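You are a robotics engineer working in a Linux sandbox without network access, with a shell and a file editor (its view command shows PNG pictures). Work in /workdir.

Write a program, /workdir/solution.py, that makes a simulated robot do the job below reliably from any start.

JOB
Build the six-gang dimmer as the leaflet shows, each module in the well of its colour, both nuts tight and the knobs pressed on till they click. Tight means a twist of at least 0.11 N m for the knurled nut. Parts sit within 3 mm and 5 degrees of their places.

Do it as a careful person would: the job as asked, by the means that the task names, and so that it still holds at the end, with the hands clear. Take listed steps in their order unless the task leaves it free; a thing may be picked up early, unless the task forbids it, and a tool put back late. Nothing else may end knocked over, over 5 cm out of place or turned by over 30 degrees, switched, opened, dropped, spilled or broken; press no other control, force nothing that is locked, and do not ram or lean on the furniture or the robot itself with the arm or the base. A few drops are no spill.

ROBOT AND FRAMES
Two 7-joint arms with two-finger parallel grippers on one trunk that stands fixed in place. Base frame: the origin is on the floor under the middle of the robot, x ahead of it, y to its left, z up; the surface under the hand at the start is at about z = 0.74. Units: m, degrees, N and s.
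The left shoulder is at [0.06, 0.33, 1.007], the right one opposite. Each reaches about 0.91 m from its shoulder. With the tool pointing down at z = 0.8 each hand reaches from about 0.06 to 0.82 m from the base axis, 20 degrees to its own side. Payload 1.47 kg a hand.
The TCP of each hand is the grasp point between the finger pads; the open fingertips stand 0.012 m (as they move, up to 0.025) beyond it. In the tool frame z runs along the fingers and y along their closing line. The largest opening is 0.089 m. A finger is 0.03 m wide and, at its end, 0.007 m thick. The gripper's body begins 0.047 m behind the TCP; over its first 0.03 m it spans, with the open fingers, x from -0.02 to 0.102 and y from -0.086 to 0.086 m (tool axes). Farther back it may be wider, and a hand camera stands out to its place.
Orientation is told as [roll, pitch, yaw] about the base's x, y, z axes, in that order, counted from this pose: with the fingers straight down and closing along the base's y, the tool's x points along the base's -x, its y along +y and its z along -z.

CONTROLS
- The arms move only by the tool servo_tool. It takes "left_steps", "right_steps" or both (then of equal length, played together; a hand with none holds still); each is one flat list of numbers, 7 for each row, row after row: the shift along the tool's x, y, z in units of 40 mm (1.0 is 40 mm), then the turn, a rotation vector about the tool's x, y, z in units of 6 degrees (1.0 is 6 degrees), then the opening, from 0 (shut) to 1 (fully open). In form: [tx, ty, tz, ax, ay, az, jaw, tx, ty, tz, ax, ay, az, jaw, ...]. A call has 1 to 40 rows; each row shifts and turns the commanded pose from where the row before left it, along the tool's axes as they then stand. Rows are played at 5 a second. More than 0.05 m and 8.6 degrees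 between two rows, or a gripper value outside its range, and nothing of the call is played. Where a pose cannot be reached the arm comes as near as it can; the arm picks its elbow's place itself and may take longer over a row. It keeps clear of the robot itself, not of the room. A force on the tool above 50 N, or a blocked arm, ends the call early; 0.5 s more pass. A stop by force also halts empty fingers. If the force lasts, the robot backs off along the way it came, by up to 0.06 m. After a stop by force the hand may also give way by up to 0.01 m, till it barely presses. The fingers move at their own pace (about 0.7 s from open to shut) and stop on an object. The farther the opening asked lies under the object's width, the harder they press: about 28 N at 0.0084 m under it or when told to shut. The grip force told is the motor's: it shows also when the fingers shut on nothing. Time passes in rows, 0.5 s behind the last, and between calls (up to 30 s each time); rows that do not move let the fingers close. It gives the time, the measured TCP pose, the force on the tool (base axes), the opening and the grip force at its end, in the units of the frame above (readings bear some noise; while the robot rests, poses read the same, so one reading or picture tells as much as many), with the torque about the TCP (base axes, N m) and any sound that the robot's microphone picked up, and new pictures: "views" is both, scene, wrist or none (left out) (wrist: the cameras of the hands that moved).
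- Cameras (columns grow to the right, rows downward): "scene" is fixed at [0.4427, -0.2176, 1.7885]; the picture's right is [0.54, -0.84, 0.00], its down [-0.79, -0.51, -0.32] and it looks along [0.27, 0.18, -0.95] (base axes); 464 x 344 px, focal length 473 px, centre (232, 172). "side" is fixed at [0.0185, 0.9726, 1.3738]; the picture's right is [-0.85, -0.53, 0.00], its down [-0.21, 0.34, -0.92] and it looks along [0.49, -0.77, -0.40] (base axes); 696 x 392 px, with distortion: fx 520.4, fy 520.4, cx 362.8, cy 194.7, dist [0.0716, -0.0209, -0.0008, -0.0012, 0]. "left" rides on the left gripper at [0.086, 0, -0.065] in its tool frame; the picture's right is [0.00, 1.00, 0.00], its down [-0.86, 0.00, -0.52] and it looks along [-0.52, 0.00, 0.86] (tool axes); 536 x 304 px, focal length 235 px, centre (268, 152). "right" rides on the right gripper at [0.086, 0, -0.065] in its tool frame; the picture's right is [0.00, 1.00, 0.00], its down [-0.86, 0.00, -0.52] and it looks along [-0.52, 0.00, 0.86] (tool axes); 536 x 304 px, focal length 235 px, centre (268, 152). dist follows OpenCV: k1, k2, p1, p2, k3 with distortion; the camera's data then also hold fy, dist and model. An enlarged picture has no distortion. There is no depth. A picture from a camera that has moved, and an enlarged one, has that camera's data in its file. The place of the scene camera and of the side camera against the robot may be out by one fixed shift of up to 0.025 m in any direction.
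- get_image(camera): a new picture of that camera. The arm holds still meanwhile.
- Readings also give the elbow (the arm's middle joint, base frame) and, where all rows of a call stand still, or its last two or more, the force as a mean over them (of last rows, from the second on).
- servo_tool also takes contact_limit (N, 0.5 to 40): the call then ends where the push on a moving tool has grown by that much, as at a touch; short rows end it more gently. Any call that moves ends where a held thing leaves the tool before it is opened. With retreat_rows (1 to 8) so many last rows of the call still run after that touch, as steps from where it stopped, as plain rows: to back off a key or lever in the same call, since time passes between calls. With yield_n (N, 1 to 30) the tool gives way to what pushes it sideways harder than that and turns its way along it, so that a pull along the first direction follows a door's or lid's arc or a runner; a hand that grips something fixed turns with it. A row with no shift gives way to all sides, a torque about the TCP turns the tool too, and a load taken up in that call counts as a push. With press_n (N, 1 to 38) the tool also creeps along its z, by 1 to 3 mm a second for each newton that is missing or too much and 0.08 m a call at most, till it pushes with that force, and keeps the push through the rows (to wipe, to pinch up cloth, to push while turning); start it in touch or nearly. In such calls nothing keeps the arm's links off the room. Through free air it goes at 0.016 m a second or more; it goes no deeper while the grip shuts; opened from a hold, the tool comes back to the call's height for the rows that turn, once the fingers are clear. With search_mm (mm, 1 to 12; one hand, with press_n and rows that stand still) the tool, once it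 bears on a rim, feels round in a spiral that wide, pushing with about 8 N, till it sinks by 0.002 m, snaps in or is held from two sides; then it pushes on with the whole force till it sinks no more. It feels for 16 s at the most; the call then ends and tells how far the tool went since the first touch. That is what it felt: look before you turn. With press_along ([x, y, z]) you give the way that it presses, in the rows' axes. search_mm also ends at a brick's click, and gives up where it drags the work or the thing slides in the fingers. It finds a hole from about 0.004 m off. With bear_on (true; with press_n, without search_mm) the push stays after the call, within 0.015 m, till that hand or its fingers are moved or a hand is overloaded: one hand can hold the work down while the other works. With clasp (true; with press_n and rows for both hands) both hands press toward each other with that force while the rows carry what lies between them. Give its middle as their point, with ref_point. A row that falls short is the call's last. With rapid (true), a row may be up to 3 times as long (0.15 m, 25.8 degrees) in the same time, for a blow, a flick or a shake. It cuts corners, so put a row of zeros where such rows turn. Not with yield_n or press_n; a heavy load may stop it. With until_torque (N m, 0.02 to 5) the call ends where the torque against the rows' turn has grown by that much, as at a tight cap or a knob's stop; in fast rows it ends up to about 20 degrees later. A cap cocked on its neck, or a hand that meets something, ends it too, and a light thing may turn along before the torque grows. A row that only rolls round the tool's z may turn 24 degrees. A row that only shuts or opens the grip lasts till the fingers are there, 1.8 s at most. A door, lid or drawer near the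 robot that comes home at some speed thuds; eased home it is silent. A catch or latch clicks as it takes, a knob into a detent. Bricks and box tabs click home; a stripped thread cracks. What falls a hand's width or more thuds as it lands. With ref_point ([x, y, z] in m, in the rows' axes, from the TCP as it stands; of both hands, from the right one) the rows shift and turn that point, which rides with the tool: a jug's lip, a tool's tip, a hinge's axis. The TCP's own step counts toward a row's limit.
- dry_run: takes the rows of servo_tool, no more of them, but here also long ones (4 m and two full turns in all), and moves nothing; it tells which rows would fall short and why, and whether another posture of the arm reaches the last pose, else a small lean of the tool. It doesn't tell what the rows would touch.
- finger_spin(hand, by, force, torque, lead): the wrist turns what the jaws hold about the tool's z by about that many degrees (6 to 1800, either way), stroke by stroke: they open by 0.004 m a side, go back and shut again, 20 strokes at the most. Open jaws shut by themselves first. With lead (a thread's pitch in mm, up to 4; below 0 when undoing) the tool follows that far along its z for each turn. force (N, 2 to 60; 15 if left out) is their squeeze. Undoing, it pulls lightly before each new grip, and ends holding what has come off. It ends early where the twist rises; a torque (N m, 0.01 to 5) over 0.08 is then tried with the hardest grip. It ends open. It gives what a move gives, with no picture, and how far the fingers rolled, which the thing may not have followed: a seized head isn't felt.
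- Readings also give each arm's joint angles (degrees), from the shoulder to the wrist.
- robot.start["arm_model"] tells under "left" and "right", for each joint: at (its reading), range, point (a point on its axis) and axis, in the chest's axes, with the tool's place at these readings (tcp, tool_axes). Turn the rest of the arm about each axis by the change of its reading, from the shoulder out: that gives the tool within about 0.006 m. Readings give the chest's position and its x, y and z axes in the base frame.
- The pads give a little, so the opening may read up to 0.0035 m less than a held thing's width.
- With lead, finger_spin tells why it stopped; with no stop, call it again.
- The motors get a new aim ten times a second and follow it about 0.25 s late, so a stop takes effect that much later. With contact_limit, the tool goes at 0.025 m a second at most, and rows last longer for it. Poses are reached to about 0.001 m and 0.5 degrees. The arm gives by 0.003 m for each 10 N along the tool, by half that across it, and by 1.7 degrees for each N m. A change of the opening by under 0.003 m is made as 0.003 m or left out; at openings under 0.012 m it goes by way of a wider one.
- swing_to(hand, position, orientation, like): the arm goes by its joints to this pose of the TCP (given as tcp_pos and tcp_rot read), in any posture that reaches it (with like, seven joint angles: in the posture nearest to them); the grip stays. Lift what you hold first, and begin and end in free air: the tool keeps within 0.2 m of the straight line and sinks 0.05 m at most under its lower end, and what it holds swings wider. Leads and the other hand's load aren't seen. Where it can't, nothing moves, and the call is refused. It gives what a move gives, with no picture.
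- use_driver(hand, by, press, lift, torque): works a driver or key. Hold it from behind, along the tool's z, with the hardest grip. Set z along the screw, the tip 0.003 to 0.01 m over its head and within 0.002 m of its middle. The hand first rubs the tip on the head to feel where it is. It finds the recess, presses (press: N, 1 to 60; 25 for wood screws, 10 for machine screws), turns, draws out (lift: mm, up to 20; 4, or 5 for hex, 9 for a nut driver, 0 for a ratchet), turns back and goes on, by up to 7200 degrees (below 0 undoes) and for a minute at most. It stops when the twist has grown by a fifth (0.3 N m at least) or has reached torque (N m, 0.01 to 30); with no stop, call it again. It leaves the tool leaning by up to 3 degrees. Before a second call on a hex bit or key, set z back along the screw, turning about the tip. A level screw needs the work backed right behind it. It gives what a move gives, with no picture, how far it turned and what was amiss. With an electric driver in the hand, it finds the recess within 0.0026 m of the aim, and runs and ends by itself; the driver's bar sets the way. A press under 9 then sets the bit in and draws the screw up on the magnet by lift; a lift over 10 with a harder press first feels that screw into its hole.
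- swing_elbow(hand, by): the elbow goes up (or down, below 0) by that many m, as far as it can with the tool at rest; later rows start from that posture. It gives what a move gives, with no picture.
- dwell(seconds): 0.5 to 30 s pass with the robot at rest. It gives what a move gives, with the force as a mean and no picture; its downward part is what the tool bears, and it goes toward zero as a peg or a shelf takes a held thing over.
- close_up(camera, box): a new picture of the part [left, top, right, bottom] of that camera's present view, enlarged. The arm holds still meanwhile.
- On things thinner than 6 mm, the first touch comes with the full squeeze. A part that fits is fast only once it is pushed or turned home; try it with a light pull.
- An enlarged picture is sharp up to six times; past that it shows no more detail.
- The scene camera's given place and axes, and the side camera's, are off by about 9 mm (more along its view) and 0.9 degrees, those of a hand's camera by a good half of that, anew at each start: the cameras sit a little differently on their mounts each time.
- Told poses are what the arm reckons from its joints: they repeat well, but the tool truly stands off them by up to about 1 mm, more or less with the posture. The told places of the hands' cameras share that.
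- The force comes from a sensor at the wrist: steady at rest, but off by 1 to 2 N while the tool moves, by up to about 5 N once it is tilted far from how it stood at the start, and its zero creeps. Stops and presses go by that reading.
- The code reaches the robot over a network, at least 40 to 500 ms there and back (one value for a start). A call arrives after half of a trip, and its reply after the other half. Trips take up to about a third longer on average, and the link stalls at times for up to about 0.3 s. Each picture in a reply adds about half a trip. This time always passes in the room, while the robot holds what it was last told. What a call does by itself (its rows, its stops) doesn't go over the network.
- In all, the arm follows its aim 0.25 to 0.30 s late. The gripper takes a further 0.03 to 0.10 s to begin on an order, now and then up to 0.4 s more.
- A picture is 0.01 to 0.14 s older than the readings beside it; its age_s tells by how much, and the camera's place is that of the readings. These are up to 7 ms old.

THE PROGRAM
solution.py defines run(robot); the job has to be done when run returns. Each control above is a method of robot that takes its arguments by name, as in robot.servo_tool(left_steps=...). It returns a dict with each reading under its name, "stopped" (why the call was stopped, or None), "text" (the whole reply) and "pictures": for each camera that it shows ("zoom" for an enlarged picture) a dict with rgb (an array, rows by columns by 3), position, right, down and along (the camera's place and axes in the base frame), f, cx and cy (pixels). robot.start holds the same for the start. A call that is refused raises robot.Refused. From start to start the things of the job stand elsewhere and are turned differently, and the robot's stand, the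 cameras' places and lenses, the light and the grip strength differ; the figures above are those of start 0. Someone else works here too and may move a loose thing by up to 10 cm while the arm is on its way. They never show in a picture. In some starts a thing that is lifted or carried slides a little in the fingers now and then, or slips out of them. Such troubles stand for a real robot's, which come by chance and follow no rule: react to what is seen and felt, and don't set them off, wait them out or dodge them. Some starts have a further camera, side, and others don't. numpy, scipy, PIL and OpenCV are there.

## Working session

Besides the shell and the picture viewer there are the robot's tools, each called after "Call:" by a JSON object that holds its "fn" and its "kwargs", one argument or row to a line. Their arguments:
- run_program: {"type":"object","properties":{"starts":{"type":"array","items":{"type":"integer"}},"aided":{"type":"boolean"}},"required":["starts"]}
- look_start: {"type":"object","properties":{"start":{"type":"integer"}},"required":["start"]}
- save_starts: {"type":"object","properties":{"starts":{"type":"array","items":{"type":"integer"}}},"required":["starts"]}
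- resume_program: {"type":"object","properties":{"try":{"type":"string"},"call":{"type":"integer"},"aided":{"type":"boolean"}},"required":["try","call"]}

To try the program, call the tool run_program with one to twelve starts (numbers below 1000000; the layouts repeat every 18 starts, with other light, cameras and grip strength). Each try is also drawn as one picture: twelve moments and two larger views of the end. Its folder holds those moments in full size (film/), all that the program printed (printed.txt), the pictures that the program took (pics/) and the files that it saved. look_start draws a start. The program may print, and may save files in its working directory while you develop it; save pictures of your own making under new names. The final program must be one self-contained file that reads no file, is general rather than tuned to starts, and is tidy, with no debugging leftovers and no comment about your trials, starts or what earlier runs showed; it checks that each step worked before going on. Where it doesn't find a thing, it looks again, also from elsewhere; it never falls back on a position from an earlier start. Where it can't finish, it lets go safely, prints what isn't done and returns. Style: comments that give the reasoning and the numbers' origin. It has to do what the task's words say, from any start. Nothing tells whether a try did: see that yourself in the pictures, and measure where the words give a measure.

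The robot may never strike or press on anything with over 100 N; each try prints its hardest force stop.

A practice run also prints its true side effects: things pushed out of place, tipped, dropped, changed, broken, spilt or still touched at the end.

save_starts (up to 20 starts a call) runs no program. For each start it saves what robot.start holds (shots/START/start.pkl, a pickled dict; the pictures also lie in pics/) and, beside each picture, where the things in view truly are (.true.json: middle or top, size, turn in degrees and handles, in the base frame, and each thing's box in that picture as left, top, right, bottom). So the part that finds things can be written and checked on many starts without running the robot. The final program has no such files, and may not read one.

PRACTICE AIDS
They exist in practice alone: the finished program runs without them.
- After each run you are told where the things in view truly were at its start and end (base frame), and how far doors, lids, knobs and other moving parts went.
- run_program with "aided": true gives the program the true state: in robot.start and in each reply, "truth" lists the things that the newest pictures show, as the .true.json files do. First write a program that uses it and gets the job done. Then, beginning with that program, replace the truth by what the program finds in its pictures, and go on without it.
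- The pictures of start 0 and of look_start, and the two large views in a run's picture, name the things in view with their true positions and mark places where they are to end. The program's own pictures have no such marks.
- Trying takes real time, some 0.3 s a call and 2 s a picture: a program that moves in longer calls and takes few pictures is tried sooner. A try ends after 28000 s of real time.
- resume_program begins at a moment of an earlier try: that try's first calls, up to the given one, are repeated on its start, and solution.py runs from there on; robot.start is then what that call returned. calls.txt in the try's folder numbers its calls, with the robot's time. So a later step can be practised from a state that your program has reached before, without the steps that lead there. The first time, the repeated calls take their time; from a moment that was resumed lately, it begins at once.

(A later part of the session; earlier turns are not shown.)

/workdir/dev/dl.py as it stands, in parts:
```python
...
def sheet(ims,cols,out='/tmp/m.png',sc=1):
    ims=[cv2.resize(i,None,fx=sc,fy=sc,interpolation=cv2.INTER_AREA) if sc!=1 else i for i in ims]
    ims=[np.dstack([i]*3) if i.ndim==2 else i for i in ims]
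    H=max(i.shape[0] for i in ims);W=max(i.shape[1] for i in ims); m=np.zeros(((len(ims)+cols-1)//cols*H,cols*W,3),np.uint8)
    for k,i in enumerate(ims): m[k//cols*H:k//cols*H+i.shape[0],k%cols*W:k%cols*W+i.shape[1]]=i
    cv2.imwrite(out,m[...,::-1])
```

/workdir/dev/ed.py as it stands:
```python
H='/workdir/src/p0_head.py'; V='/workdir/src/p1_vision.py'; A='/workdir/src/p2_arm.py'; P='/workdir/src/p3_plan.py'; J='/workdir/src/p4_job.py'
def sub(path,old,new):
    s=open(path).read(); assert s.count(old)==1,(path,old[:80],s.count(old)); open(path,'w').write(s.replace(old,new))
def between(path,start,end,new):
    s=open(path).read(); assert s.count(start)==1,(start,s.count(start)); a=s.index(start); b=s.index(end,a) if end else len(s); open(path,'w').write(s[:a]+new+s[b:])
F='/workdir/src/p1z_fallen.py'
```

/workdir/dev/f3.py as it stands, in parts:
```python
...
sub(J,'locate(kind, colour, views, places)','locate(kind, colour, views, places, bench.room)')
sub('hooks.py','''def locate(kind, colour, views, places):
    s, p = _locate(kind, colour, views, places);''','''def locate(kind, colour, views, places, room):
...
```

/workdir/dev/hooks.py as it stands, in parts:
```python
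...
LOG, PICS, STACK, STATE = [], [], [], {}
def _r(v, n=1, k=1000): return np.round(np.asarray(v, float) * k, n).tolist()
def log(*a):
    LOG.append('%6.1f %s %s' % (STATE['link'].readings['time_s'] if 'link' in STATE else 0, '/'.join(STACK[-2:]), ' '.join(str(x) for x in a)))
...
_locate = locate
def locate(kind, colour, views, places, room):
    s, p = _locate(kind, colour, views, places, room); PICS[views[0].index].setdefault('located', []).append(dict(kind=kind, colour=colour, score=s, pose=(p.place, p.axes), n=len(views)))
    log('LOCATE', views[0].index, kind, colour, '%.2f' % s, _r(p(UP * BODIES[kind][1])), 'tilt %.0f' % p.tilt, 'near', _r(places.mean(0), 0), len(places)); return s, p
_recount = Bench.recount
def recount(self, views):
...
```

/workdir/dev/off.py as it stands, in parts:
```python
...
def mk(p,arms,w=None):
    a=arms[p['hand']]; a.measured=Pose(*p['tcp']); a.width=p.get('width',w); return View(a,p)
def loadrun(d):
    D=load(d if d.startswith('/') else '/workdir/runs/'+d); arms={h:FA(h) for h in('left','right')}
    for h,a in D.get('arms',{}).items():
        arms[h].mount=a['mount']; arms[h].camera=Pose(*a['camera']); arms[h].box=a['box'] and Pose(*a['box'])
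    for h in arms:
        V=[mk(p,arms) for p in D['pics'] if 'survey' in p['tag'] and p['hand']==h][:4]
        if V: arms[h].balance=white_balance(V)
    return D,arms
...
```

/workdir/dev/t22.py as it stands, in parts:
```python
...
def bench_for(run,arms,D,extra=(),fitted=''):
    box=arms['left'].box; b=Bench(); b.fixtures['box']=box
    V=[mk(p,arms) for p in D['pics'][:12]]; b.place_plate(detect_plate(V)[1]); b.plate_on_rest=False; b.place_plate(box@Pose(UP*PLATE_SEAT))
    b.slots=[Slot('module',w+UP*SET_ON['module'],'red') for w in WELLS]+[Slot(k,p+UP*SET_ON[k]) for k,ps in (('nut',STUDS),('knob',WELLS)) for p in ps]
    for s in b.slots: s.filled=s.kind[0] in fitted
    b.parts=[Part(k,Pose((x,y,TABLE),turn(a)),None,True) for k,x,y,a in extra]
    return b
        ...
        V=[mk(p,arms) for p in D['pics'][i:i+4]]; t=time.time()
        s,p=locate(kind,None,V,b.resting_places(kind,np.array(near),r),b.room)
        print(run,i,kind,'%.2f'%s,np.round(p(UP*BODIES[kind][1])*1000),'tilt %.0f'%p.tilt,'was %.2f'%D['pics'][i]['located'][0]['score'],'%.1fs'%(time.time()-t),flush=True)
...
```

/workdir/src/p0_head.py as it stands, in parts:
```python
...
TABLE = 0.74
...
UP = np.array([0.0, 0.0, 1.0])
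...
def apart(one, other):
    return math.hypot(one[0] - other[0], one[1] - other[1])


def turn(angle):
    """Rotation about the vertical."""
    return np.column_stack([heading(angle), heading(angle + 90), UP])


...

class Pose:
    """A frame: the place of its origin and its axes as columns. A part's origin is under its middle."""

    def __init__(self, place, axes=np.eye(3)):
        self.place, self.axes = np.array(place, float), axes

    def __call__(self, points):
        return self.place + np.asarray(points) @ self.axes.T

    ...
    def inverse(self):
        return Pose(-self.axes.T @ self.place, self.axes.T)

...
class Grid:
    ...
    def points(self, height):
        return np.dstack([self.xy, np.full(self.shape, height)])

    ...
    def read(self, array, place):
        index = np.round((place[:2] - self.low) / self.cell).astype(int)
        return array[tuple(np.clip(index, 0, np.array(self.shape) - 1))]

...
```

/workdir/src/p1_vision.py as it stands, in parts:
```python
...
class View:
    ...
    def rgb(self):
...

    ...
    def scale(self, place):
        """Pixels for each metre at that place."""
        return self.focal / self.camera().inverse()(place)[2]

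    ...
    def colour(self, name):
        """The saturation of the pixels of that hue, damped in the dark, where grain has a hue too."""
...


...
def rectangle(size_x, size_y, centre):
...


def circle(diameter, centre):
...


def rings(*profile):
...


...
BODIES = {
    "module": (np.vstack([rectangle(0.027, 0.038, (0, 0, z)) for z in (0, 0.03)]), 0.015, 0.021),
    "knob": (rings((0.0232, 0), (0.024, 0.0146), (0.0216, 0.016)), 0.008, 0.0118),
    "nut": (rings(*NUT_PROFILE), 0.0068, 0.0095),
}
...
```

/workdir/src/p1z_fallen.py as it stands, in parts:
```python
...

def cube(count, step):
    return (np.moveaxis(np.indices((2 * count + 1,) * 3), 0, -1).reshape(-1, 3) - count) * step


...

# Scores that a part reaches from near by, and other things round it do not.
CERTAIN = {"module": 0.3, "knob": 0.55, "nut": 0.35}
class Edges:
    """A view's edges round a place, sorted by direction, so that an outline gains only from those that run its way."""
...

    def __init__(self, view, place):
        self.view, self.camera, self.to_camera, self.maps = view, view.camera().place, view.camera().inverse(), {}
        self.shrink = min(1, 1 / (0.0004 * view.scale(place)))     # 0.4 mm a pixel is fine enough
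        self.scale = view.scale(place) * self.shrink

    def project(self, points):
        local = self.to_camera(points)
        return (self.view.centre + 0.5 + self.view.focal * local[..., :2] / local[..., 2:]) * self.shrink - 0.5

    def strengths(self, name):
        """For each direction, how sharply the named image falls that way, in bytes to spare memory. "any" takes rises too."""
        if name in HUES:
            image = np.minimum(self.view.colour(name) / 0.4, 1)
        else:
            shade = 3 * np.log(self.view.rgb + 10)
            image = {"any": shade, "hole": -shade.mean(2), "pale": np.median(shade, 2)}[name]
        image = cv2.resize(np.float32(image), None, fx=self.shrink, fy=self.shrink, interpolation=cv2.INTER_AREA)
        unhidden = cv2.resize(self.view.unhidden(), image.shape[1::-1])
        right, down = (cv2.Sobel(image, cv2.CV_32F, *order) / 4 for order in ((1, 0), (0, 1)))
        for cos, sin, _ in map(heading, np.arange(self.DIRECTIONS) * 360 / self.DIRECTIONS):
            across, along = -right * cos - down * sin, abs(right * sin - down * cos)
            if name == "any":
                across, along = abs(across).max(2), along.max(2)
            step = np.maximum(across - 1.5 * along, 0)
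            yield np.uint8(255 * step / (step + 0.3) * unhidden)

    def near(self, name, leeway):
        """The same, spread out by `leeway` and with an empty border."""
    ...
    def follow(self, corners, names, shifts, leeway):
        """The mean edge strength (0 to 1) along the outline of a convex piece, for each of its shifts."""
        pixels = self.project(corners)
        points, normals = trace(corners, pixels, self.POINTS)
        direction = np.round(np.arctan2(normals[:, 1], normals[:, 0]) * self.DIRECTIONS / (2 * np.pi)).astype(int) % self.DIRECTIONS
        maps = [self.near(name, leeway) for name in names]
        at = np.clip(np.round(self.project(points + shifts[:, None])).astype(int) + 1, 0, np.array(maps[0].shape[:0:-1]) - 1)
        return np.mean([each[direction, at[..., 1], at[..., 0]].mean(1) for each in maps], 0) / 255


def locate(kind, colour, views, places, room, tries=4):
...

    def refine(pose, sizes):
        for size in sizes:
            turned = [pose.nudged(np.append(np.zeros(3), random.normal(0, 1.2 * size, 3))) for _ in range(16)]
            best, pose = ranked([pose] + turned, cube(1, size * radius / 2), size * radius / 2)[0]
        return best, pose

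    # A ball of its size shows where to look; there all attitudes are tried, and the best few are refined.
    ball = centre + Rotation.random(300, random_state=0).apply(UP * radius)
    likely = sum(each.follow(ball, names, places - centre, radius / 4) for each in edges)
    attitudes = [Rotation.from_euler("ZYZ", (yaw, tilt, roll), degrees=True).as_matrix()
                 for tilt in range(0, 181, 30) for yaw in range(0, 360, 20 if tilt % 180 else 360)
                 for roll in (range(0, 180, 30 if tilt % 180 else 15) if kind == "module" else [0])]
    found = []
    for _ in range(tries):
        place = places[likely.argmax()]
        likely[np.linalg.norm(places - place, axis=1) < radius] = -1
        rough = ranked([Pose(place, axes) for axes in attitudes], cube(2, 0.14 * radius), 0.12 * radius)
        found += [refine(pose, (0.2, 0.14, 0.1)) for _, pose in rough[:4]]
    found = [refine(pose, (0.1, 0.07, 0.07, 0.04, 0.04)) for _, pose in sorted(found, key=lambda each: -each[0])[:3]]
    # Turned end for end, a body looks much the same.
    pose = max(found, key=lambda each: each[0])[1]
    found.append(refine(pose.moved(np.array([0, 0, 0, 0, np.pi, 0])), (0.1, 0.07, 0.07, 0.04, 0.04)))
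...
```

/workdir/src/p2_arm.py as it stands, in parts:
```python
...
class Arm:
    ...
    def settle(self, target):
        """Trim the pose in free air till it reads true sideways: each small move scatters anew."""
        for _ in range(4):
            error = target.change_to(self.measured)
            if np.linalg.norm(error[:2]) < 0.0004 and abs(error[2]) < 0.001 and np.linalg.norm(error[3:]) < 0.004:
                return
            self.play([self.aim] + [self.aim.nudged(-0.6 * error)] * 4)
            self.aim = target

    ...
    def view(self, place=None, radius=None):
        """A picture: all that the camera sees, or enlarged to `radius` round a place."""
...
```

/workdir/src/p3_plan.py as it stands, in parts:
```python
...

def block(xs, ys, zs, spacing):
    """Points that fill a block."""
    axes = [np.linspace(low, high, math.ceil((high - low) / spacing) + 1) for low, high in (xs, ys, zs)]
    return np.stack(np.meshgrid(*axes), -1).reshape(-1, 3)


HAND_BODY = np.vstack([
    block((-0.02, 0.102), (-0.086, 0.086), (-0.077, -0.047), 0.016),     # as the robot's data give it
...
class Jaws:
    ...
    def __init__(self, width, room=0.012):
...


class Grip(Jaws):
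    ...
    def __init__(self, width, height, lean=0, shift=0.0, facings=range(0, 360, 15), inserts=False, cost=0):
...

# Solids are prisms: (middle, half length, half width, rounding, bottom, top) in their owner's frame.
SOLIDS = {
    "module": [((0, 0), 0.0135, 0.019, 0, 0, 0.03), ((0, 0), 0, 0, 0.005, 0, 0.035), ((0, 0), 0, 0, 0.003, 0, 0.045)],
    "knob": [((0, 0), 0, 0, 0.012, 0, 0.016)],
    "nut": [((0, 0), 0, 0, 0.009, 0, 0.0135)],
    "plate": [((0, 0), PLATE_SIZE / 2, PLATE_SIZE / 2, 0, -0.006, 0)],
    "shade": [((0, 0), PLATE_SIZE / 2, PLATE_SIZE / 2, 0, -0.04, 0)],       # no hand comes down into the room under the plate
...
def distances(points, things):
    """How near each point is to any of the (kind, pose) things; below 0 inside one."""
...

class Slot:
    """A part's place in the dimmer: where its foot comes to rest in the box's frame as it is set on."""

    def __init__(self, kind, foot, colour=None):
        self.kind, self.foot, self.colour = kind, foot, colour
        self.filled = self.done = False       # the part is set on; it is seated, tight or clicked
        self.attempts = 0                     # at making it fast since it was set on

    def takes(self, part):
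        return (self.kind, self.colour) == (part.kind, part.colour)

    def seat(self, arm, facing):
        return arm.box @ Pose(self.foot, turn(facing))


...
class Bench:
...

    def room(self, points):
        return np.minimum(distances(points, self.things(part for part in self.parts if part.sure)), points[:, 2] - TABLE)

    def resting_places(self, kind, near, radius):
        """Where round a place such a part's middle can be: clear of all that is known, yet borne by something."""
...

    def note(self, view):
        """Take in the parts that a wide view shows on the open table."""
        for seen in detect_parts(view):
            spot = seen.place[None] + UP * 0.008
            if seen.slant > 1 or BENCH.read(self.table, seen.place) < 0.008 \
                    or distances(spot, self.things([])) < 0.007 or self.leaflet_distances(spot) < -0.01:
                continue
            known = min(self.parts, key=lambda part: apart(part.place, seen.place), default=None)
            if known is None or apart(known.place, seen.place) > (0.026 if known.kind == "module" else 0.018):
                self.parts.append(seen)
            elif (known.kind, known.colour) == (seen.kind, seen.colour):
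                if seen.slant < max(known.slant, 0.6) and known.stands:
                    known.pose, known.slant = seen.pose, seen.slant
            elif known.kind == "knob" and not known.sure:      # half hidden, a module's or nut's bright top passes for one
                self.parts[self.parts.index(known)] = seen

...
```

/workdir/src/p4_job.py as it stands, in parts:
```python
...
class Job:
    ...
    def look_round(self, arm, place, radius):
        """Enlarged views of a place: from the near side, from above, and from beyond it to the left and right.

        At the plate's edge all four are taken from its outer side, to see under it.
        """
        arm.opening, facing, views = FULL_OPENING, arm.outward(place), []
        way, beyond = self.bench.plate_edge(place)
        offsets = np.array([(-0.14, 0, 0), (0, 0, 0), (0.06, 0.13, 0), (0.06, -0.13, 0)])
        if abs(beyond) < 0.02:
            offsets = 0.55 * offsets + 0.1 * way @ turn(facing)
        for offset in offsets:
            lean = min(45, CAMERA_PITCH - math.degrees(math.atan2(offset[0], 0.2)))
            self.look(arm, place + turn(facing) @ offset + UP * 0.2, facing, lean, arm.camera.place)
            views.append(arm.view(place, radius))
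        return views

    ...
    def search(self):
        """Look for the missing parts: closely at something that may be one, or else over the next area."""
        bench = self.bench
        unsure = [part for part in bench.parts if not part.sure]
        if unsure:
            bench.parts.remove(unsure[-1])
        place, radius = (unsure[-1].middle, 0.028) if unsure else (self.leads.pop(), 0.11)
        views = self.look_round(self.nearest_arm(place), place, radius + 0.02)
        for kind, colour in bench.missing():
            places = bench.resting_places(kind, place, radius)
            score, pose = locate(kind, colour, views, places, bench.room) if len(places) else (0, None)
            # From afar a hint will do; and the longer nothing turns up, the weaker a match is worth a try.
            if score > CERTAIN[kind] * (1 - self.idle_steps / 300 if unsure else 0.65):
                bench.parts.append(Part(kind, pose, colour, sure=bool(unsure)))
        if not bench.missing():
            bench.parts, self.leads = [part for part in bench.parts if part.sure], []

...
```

View /tmp/m.png

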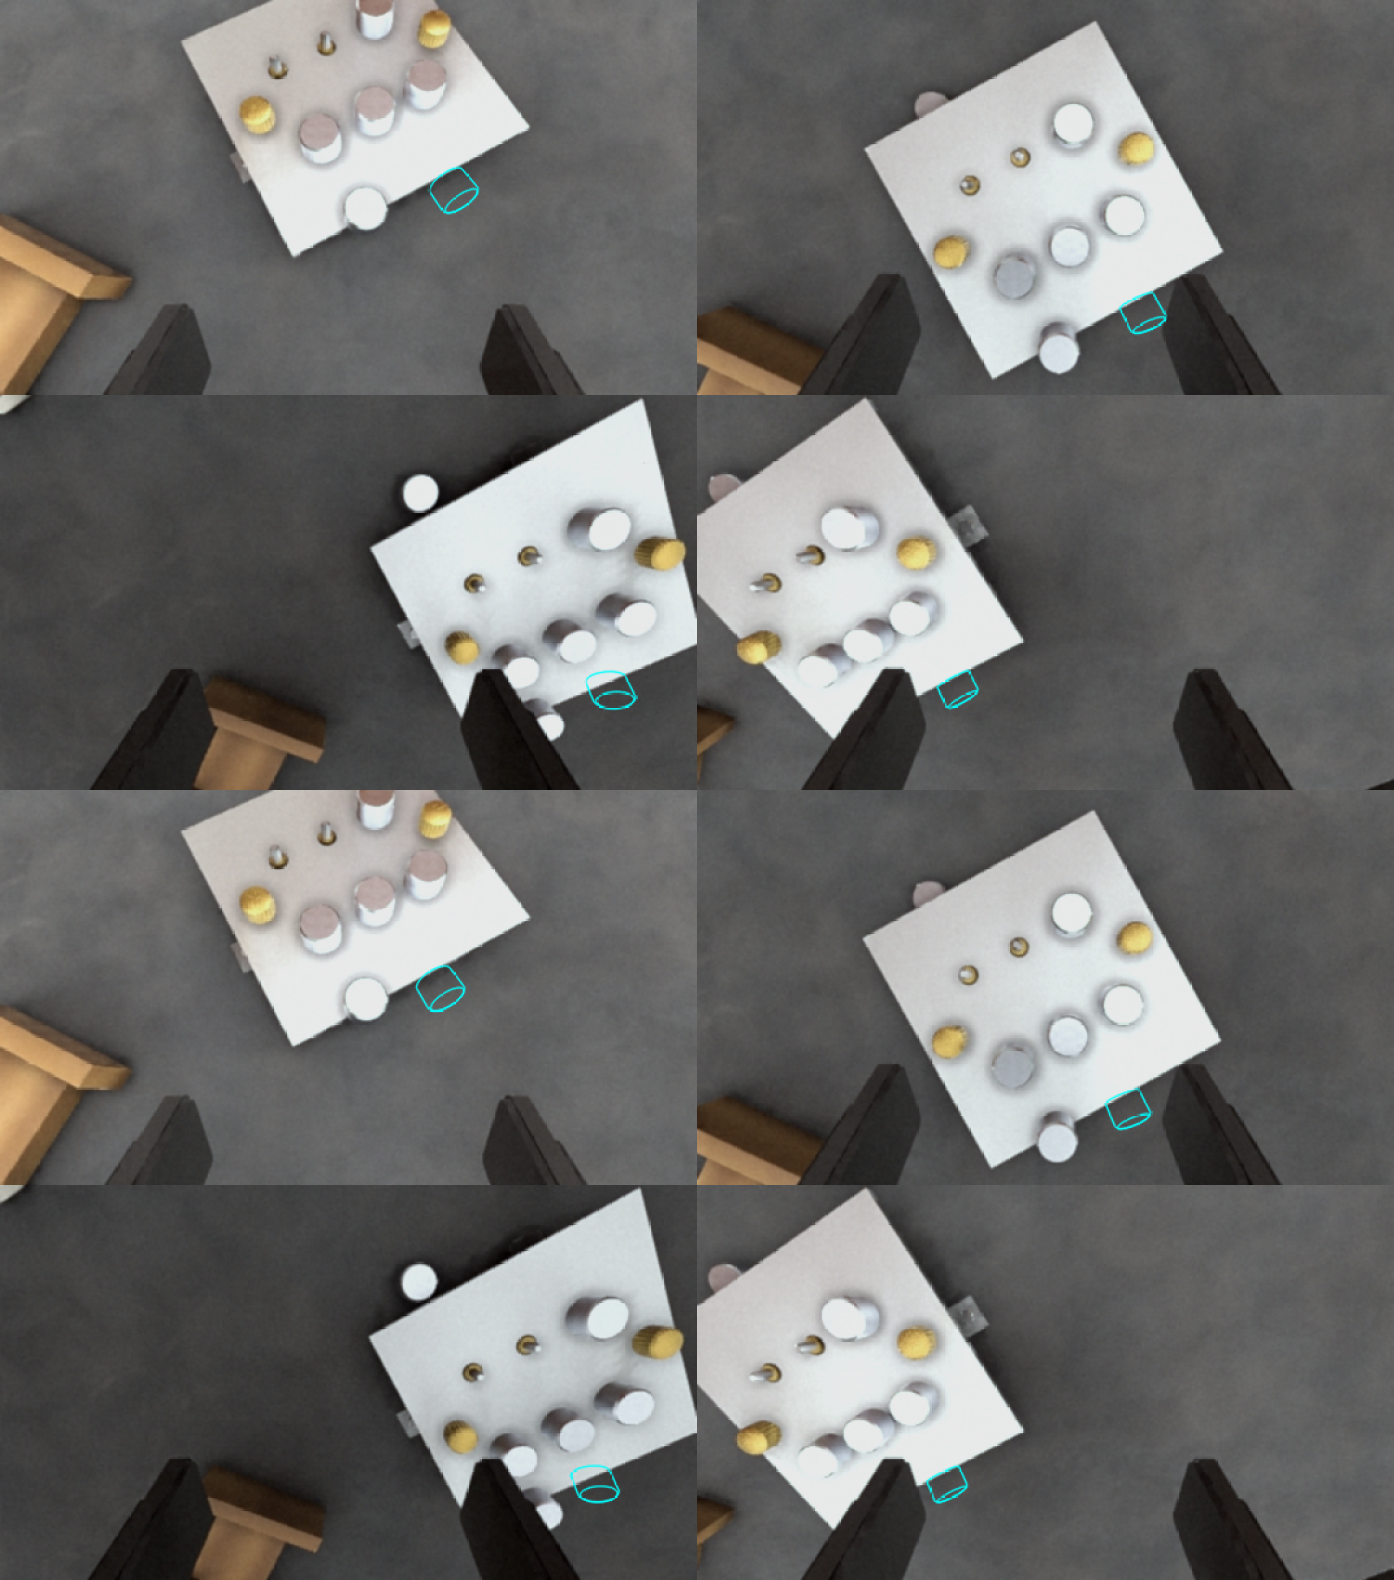

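```bash
cd /workdir/dev; cat > f4.py <<'E'
from ed import *
import re
s=open(P).read()
a=s.index('def block('); b=s.index('HAND_BODY = '); blk=s[a:b]; s=s[:a]+s[b:]
a=s.index('# Solids are prisms'); b=s.index('class Slot:'); sol=s[a:b]; s=s[:a].rstrip('\n')+'\n\n\n'+s[b:]
a=s.index('    def room(self'); b=s.index('    def note('); s=s[:a]+s[b:]
open(P,'w').write(s)
sub(H,'class Pose:',blk+'class Pose:')
between(F,'def cube(','# Scores that a part',sol+'''def cover(view, things):
    """For each pixel, the height under which it tells nothing of an unknown part.

    A wide thing hides what is under it. The edges of a narrow one would pass for the part's at any height.
    """
    prisms = []
    for kind, pose in things:
        for middle, half_length, half_width, rounding, bottom, top in SOLIDS[kind]:
            narrow = min(half_length, half_width) + rounding < 0.013
            corners = [circle(2 * rounding + 0.003 * narrow, corner) for z in (bottom, top)
                       for corner in rectangle(2 * half_length, 2 * half_width, (*middle, z))]
            prisms.append((pose((*middle, top))[2], narrow, pose(np.vstack(corners))))
    heights = np.zeros(view.raw.shape[:2], np.float32)
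    for top, narrow, corners in sorted(prisms, key=lambda prism: prism[0]):
        cv2.fillConvexPoly(heights, cv2.convexHull(np.int32(view.project(corners))), 9 if narrow else top - 0.004)
    return np.where(view.unhidden() > 0, heights, 9)


def cube(count, step):
    return (np.moveaxis(np.indices((2 * count + 1,) * 3), 0, -1).reshape(-1, 3) - count) * step


# Outlines besides the body's: the piece, the kind of edge, and the cosines to the part's z from which it shows.
ABOVE, BELOW, BESIDE = (0.15, 1.01), (-1.01, -0.15), (-0.6, 0.6)
MARKS = {
    "module": [(rings((0.0105, 0.03), (0.0105, 0.0345)), "gold", (-0.35, 1.01)), (rectangle(0.0181, 0.0181, (0, 0, 0.03)), "pale", ABOVE)],
    "knob": [(rings((0.0216, 0.016)), "any", ABOVE), (rings((0.0232, 0)), "any", BELOW), (rings((0.0075, 0)), "any", BELOW)],
    # The nut's hole tells its foot from its top, so it counts twice; the thin rod lies along its knurls.
    "nut": [(rings((0.018, 0.0112)), "any", ABOVE), (rings((0.0177, 0)), "any", BELOW), *[(rings((0.006, 0)), "hole", BELOW)] * 2,
            (rings((0.001, 0.002), (0.001, 0.009)), "any", BESIDE)],
}

''')
sub(F,'''    def __init__(self, view, place):''','''    def __init__(self, view, place, things):''')
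sub(F,'''        self.scale = view.scale(place) * self.shrink
''','''        self.scale = view.scale(place) * self.shrink
        self.cover = np.pad(self.shrunk(cover(view, things), cv2.INTER_NEAREST), 1, constant_values=9)

    def shrunk(self, image, interpolation=cv2.INTER_AREA):
        return cv2.resize(np.float32(image), None, fx=self.shrink, fy=self.shrink, interpolation=interpolation)
''')
sub(F,'''        image = cv2.resize(np.float32(image), None, fx=self.shrink, fy=self.shrink, interpolation=cv2.INTER_AREA)
        unhidden = cv2.resize(self.view.unhidden(), image.shape[1::-1])
        right, down = (cv2.Sobel(image, cv2.CV_32F''','''        right, down = (cv2.Sobel(self.shrunk(image), cv2.CV_32F''')
sub(F,''' * unhidden)''',''')''')
sub(F,'''"""The mean edge strength (0 to 1) along the outline of a convex piece, for each of its shifts."""''','''"""For each shift of a convex piece, the shares of its outline that lie on an edge and that can be seen at all."""''')
between(F,'''        maps = [self.near(name, leeway)''','''    def refine(''','''        points = points + shifts[:, None]
        columns, rows = np.clip(np.round(self.project(points)).astype(int) + 1, 0, np.array(self.cover.shape[::-1]) - 1).T
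        seen = self.cover[rows, columns] < points[..., 2].T
        strength = np.mean([self.near(name, leeway)[direction[:, None], rows, columns] for name in names], 0) / 255
        return np.mean([strength * seen, seen], 1)


def locate(kind, colour, views, near, reach, things):
    """Score and pose of the best match for a part that lies any way up within `reach` of a place, among the known things."""
    body, height, radius = BODIES[kind]
    names = {"module": [colour], "knob": ["any"], "nut": ["gold", "any"]}[kind]
    middle, random = UP * height, np.random.default_rng(0)
    things = [thing for thing in things if apart(thing[1].place, near) < 2 * reach + 0.15]

    def room(points):
        return np.minimum(distances(points, things), points[:, 2] - TABLE)

    # Its middle has to be clear of all that is known, yet borne by something.
    places = block(near[0] + (-reach, reach), near[1] + (-reach, reach), (TABLE + 0.006, TABLE + 0.07), radius / 4)
    places = places[(0.6 * height < room(places)) & (room(places) < 1.3 * radius)]
    if not len(places):
        return 0, None
    centre = places.mean(0)
    edges = [Edges(view, centre, things) for view in views]

    def share(found, seen):
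        """What is hidden does not count, unless it is the greater part."""
        return found / np.maximum(seen, 0.6 * len(edges))

    def score(pose, shifts, leeway):
        total = 0
        for each in edges:
            total = total + each.follow(pose(body - middle), names, shifts, leeway)
            toward = pose.inverse()(each.camera)
            for piece, name, (low, high) in MARKS[kind]:
                if low < toward[2] / np.linalg.norm(toward) < high:
                    # Mere clutter gives up to 0.3, so a mark that should show and does not counts against the pose.
                    total[0] += 0.5 * ((1, -0.3) @ each.follow(pose(piece - middle), [name], shifts, leeway))
        return share(*total)

    def ranked(poses, shifts, leeway):
        """Each pose at its best shift. Past 2 mm, each millimetre that it lies inside something costs a tenth."""
        scores = np.array([score(pose, shifts, leeway) for pose in poses])
        poses = [Pose(pose.place + shifts[each.argmax()], pose.axes) for each, pose in zip(scores, poses)]
        skin = np.minimum(room(np.vstack([pose(body - middle) for pose in poses])).reshape(len(poses), -1).min(1),
                          room(np.array([pose.place for pose in poses])) - height)
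        return sorted(zip(scores.max(1) - 100 * np.maximum(-skin - 0.002, 0), poses), key=lambda found: -found[0])

''')
sub(F,'''likely = sum(each.follow(ball, names, places - centre, radius / 4) for each in edges)''','''likely = share(*sum(each.follow(ball, names, places - centre, radius / 4) for each in edges))''')
sub(F,'for _ in range(tries):','for _ in range(4):')
sub(J,'''            places = bench.resting_places(kind, place, radius)
            score, pose = locate(kind, colour, views, places, bench.room) if len(places) else (0, None)
''','''            score, pose = locate(kind, colour, views, place, radius, bench.things(part for part in bench.parts if part.sure))
''')
sub(J,'if abs(beyond) < 0.02:','if -0.02 < beyond < 0.035:')
between('hooks.py','def locate(','_recount = ','''def locate(kind, colour, views, near, reach, things):
    s, p = _locate(kind, colour, views, near, reach, things)
    if p is None: return s, p
    PICS[views[0].index].setdefault('located', []).append(dict(kind=kind, colour=colour, score=s, pose=(p.place, p.axes), n=len(views), near=near, reach=reach, things=[(k, q.place, q.axes) for k, q in things]))
    log('LOCATE', views[0].index, kind, colour, '%.2f' % s, _r(p(UP * BODIES[kind][1])), 'tilt %.0f' % p.tilt, 'near', _r(near, 0), reach); return s, p
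''')
E
python f4.py; sed -i 's/locate(kind,None,V,b.resting_places(kind,np.array(near),r),b.room)/locate(kind,None,V,np.array(near),r,b.things(b.parts))/; s/(.knob.,.46,-.022,0)\]/("knob",.46,-.022,0),("nut",.54,-.081,0)]/; s/\[(.knob.,.597,-.0175,0)\]/[("knob",.597,-.0175,0),("knob",.712,.415,0)]/' t22.py; python t22.py
```

```text
037_start111 267 knob 0.59 [709.  76. 779.] tilt 79 was 0.50 5.3s
037_start111 322 nut 0.42 [515.  61. 749.] tilt 90 was 0.27 5.8s
037_start111 382 nut 0.31 [513.  62. 749.] tilt 90 was 0.35 6.3s
037_start111 390 nut 0.63 [529.  65. 757.] tilt 94 was 0.37 5.8s
037_start111 394 nut 0.53 [520.  64. 749.] tilt 90 was 0.20 5.3s
037_start111 438 knob 0.37 [572. -15. 760.] tilt 121 was 0.39 5.0s
037_start111 426 knob 0.33 [635. -65. 786.] tilt 90 was 0.27 3.6s
037_start251 96 knob 0.36 [638.  26. 775.] tilt 38 was 0.59 3.6s
036_start251 360 knob 0.38 [589.  31. 748.] tilt 180 was 0.31 5.3s
036_start251 503 knob 0.44 [590.  31. 748.] tilt 0 was 0.35 5.4s
036_start251 559 knob 0.72 [590.  32. 752.] tilt 90 was 0.53 3.9s
036_start251 364 knob 0.40 [576. 394. 768.] tilt 94 was 0.36 5.1s
036_start251 425 knob 0.34 [616. 310. 768.] tilt 94 was 0.41 4.0s
036_start112 296 knob 0.52 [609. 115. 781.] tilt 125 was 0.37 5.3s
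036_start112 300 knob 0.34 [582. 114. 780.] tilt 51 was 0.43 4.0s
036_start112 312 knob 0.57 [530.  55. 784.] tilt 0 was 0.26 5.2s
```

```bash
cd /workdir/dev; cat > f5.py <<'E'
from ed import *
sub(F,'''    # Its middle has to be clear of all that is known, yet borne by something.
''','''    def misfit(middles):
        """How far a middle lies too near to all that is known, or too far above anything that could bear it."""
        return np.maximum(height - room(middles), room(middles - UP * radius) - radius / 3)

''')
sub(F,'''places = places[(0.6 * height < room(places)) & (room(places) < 1.3 * radius)]''','''places = places[misfit(places) < radius / 4]''')
between(F,'''        """Each pose at its best shift.''','''    def refine(''','''        """Each pose at its best shift. Past 2 mm, each millimetre by which it cannot lie there costs a tenth."""
        scores = np.array([score(pose, shifts, leeway) for pose in poses])
        poses = [Pose(pose.place + shifts[each.argmax()], pose.axes) for each, pose in zip(scores, poses)]
        sunk = -room(np.vstack([pose(body - middle) for pose in poses])).reshape(len(poses), -1).min(1)
        errors = np.maximum(sunk, misfit(np.array([pose.place for pose in poses])))
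        return sorted(zip(scores.max(1) - 100 * np.maximum(errors - 0.002, 0), poses), key=lambda found: -found[0])

''')
E
python f5.py; python t22.py
```

```text
037_start111 267 knob 0.56 [708.  74. 781.] tilt 80 was 0.50 4.9s
037_start111 322 nut 0.42 [514.  61. 749.] tilt 90 was 0.27 5.5s
037_start111 382 nut 0.31 [513.  62. 749.] tilt 90 was 0.35 5.8s
037_start111 390 nut 0.63 [530.  65. 754.] tilt 93 was 0.37 5.3s
037_start111 394 nut 0.54 [520.  64. 749.] tilt 90 was 0.20 5.3s
037_start111 438 knob 0.32 [715.  70. 784.] tilt 125 was 0.39 5.0s
037_start111 426 knob 0.32 [635. -65. 786.] tilt 90 was 0.27 3.9s
037_start251 96 knob 0.36 [615.  33. 752.] tilt 90 was 0.59 3.5s
036_start251 360 knob 0.38 [589.  31. 748.] tilt 180 was 0.31 5.8s
036_start251 503 knob 0.43 [590.  31. 751.] tilt 19 was 0.35 5.6s
036_start251 559 knob 0.73 [590.  32. 752.] tilt 90 was 0.53 4.2s
036_start251 364 knob 0.40 [641. 356. 767.] tilt 89 was 0.36 5.6s
036_start251 425 knob 0.26 [599. 319. 763.] tilt 68 was 0.41 4.0s
036_start112 296 knob 0.35 [613. 268. 762.] tilt 128 was 0.37 5.6s
036_start112 300 knob 0.27 [587. 107. 755.] tilt 125 was 0.43 4.4s
036_start112 312 knob 0.57 [530.  55. 785.] tilt 3 was 0.26 5.5s
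```

View /tmp/m0.png

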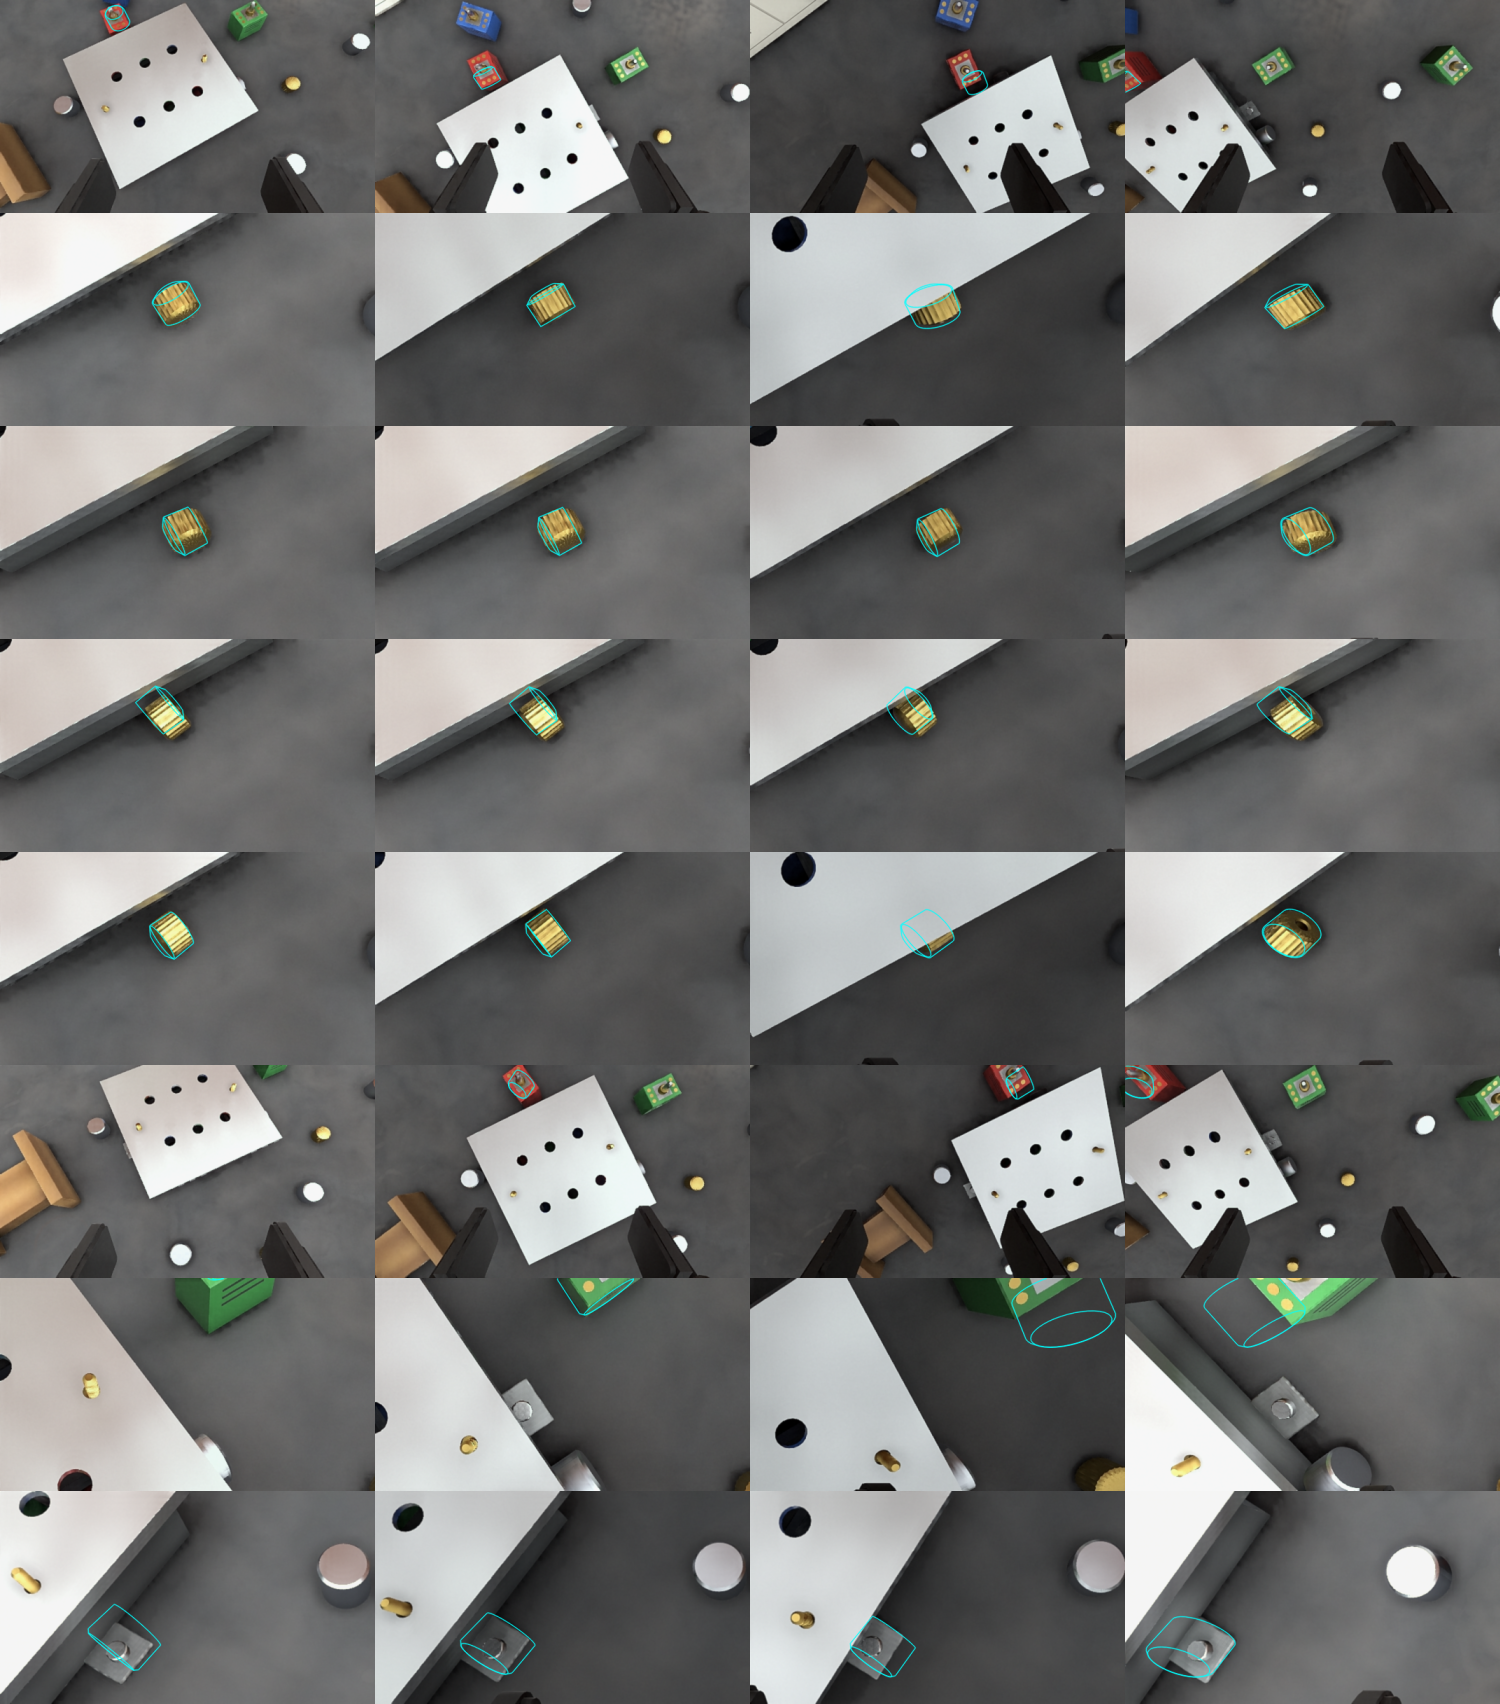

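```bash
cd /workdir/dev; cat > t24.py <<'E'
from t22 import *
D,arms=loadrun('037_start111'); b=bench_for('',arms,D,M,''); things=b.things(b.parts)
body,height,radius=BODIES['nut']; middle=UP*height; ims=[]
for i,c in ((382,(.513,.061)),(390,(.527,.063)),(322,(.514,.061))):
    V=[mk(p,arms) for p in D['pics'][i:i+4]]; c=np.array([*c,TABLE+0.0094]); E=[Edges(v,c,things) for v in V]
    ims+=[np.dstack([np.minimum(v.colour('gold')/0.4,1)*255]*3).astype(np.uint8)[60:240,170:370] for v in V]+[v.rgb.clip(0,255).astype(np.uint8)[60:240,170:370] for v in V]
    sh=cube(6,0.0005); sh=sh[abs(sh[:,2])<0.0011]
    for yaw in range(0,360,30):
        pose=Pose(c,turn(yaw)@Rotation.from_euler('y',90,degrees=True).as_matrix()); T={}
        for e in E:
            for n in ('gold','any'): T[n]=T.get(n,0)+e.follow(pose(body-middle),[n],sh,0.0003)[0]/8
            t=pose.inverse()(e.camera)
            for k,(piece,name,(lo,hi)) in enumerate(MARKS['nut']):
                if lo<t[2]/np.linalg.norm(t)<hi: T[k]=T.get(k,0)+0.5*((1,-0.3)@e.follow(pose(piece-middle),[name],sh,0.0003))/4
        tot=sum(T.values()); j=tot.argmax(); print(i,yaw,'%.2f'%tot[j],np.round(sh[j]*1000,1),{k:round(float(v[j]),2) for k,v in T.items()})
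sheet(ims,8,sc=1)
E
python t24.py
```

```text
382 0 0.75 [ 1.5  0.  -1. ] {'gold': 0.29, 'any': 0.34, 1: 0.1, 2: -0.0, 3: -0.0, 4: 0.04}
382 30 0.44 [ 1.  2. -1.] {'gold': 0.12, 'any': 0.23, 1: 0.02, 2: 0.0, 3: 0.0, 4: 0.05}
382 60 0.49 [0.5 1.  1. ] {'gold': 0.16, 'any': 0.23, 1: 0.05, 2: 0.02, 3: 0.02, 4: 0.01}
382 90 0.65 [ 0.5  1.5 -1. ] {'gold': 0.18, 'any': 0.29, 4: 0.08, 0: 0.03, 1: 0.02, 2: 0.03, 3: 0.03}
382 120 0.41 [0.  0.5 0. ] {'gold': 0.14, 'any': 0.24, 0: 0.02, 4: 0.02}
382 150 0.43 [-0.5 -1.5 -0.5] {'gold': 0.11, 'any': 0.24, 0: 0.03, 4: 0.05}
382 180 0.75 [ 0.  0. -1.] {'gold': 0.28, 'any': 0.33, 0: 0.1, 4: 0.05}
382 210 0.40 [ 0.  1. -1.] {'gold': 0.12, 'any': 0.22, 0: 0.02, 4: 0.04}
382 240 0.53 [-1. -1.  0.] {'gold': 0.17, 'any': 0.27, 0: 0.04, 4: 0.05}
382 270 0.64 [-0.5 -2.   1. ] {'gold': 0.18, 'any': 0.29, 4: 0.06, 1: 0.03, 2: 0.03, 3: 0.03, 0: 0.03}
382 300 0.33 [ 0.  -0.5  1. ] {'gold': 0.12, 'any': 0.22, 1: 0.01, 2: -0.03, 3: -0.03, 4: 0.04}
382 330 0.48 [ 1.  -1.5 -0.5] {'gold': 0.14, 'any': 0.26, 1: 0.02, 2: 0.02, 3: 0.02, 4: 0.02}
390 0 0.52 [ 1.5  0.  -1. ] {'gold': 0.1, 'any': 0.19, 1: 0.11, 2: 0.1, 3: 0.1, 4: -0.08}
390 30 0.29 [ 1.   1.5 -1. ] {'gold': 0.1, 'any': 0.17, 1: 0.05, 2: 0.03, 3: 0.03, 4: -0.09}
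390 60 0.21 [-2.5 -1.   0. ] {'gold': 0.05, 'any': 0.17, 1: -0.01, 2: -0.01, 3: -0.01, 4: 0.02}
390 90 0.68 [-3.   1.5  1. ] {'gold': 0.1, 'any': 0.25, 4: 0.22, 0: 0.02, 1: 0.02, 2: 0.03, 3: 0.03}
390 120 0.48 [-3.   0.5  0.5] {'gold': 0.09, 'any': 0.23, 0: 0.0, 4: 0.15}
390 150 0.21 [ 1.5 -0.5  1. ] {'gold': 0.06, 'any': 0.16, 0: 0.06, 4: -0.06}
390 180 0.36 [-1.   2.5 -1. ] {'gold': 0.12, 'any': 0.19, 0: 0.11, 4: -0.06}
390 210 0.26 [ 0.   0.5 -1. ] {'gold': 0.12, 'any': 0.18, 0: 0.05, 4: -0.08}
390 240 0.24 [-3.   2.  -0.5] {'gold': 0.05, 'any': 0.18, 0: -0.01, 4: 0.02}
390 270 0.60 [-2.5  0.   0. ] {'gold': 0.12, 'any': 0.26, 4: 0.2, 1: 0.0, 2: 0.0, 3: 0.0, 0: 0.01}
390 300 0.53 [-2.5  0.5  1. ] {'gold': 0.08, 'any': 0.21, 1: 0.01, 2: 0.04, 3: 0.04, 4: 0.15}
390 330 0.13 [-2.5  3.   1. ] {'gold': 0.04, 'any': 0.17, 1: -0.02, 2: -0.02, 3: -0.02, 4: -0.03}
322 0 0.57 [ 0.5 -0.5 -1. ] {'gold': 0.2, 'any': 0.28, 1: 0.02, 2: -0.0, 3: -0.0, 4: 0.07, 0: 0.0}
322 30 0.31 [-1.5  0.  -1. ] {'gold': 0.08, 'any': 0.17, 1: -0.0, 2: 0.02, 3: 0.02, 4: 0.02, 0: -0.01}
322 60 0.25 [ 0.5  0.5 -0.5] {'gold': 0.1, 'any': 0.19, 4: -0.05, 0: -0.0, 1: 0.01, 2: 0.01, 3: 0.01}
322 90 0.36 [-1.   1.5 -1. ] {'gold': 0.12, 'any': 0.22, 4: -0.06, 0: 0.01, 1: 0.02, 2: 0.02, 3: 0.02}
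322 120 0.20 [-1.5  0.5 -0.5] {'gold': 0.1, 'any': 0.18, 0: 0.0, 4: -0.06, 1: -0.0, 2: -0.01, 3: -0.01}
322 150 0.34 [-0.5  0.  -1. ] {'gold': 0.1, 'any': 0.18, 0: 0.01, 4: 0.04, 1: -0.0, 2: 0.0, 3: 0.0}
322 180 0.59 [-1.  0. -1.] {'gold': 0.21, 'any': 0.29, 0: 0.02, 4: 0.06, 1: 0.0, 2: 0.0, 3: 0.0}
322 210 0.27 [-0.5 -2.  -1. ] {'gold': 0.08, 'any': 0.17, 0: -0.0, 4: 0.03, 1: 0.0, 2: 0.0, 3: 0.0}
322 240 0.25 [-1.  -1.5 -0.5] {'gold': 0.1, 'any': 0.19, 4: -0.05, 1: -0.0, 2: 0.0, 3: 0.0, 0: 0.01}
322 270 0.33 [-2.  -2.  -0.5] {'gold': 0.11, 'any': 0.21, 4: -0.05, 1: 0.01, 2: 0.02, 3: 0.02, 0: 0.02}
322 300 0.20 [ 0.  -1.5 -1. ] {'gold': 0.09, 'any': 0.19, 1: 0.01, 2: -0.01, 3: -0.01, 4: -0.06, 0: -0.0}
322 330 0.31 [-1.  -0.5 -1. ] {'gold': 0.11, 'any': 0.18, 1: 0.0, 2: 0.01, 3: 0.01, 4: 0.02, 0: -0.01}
```

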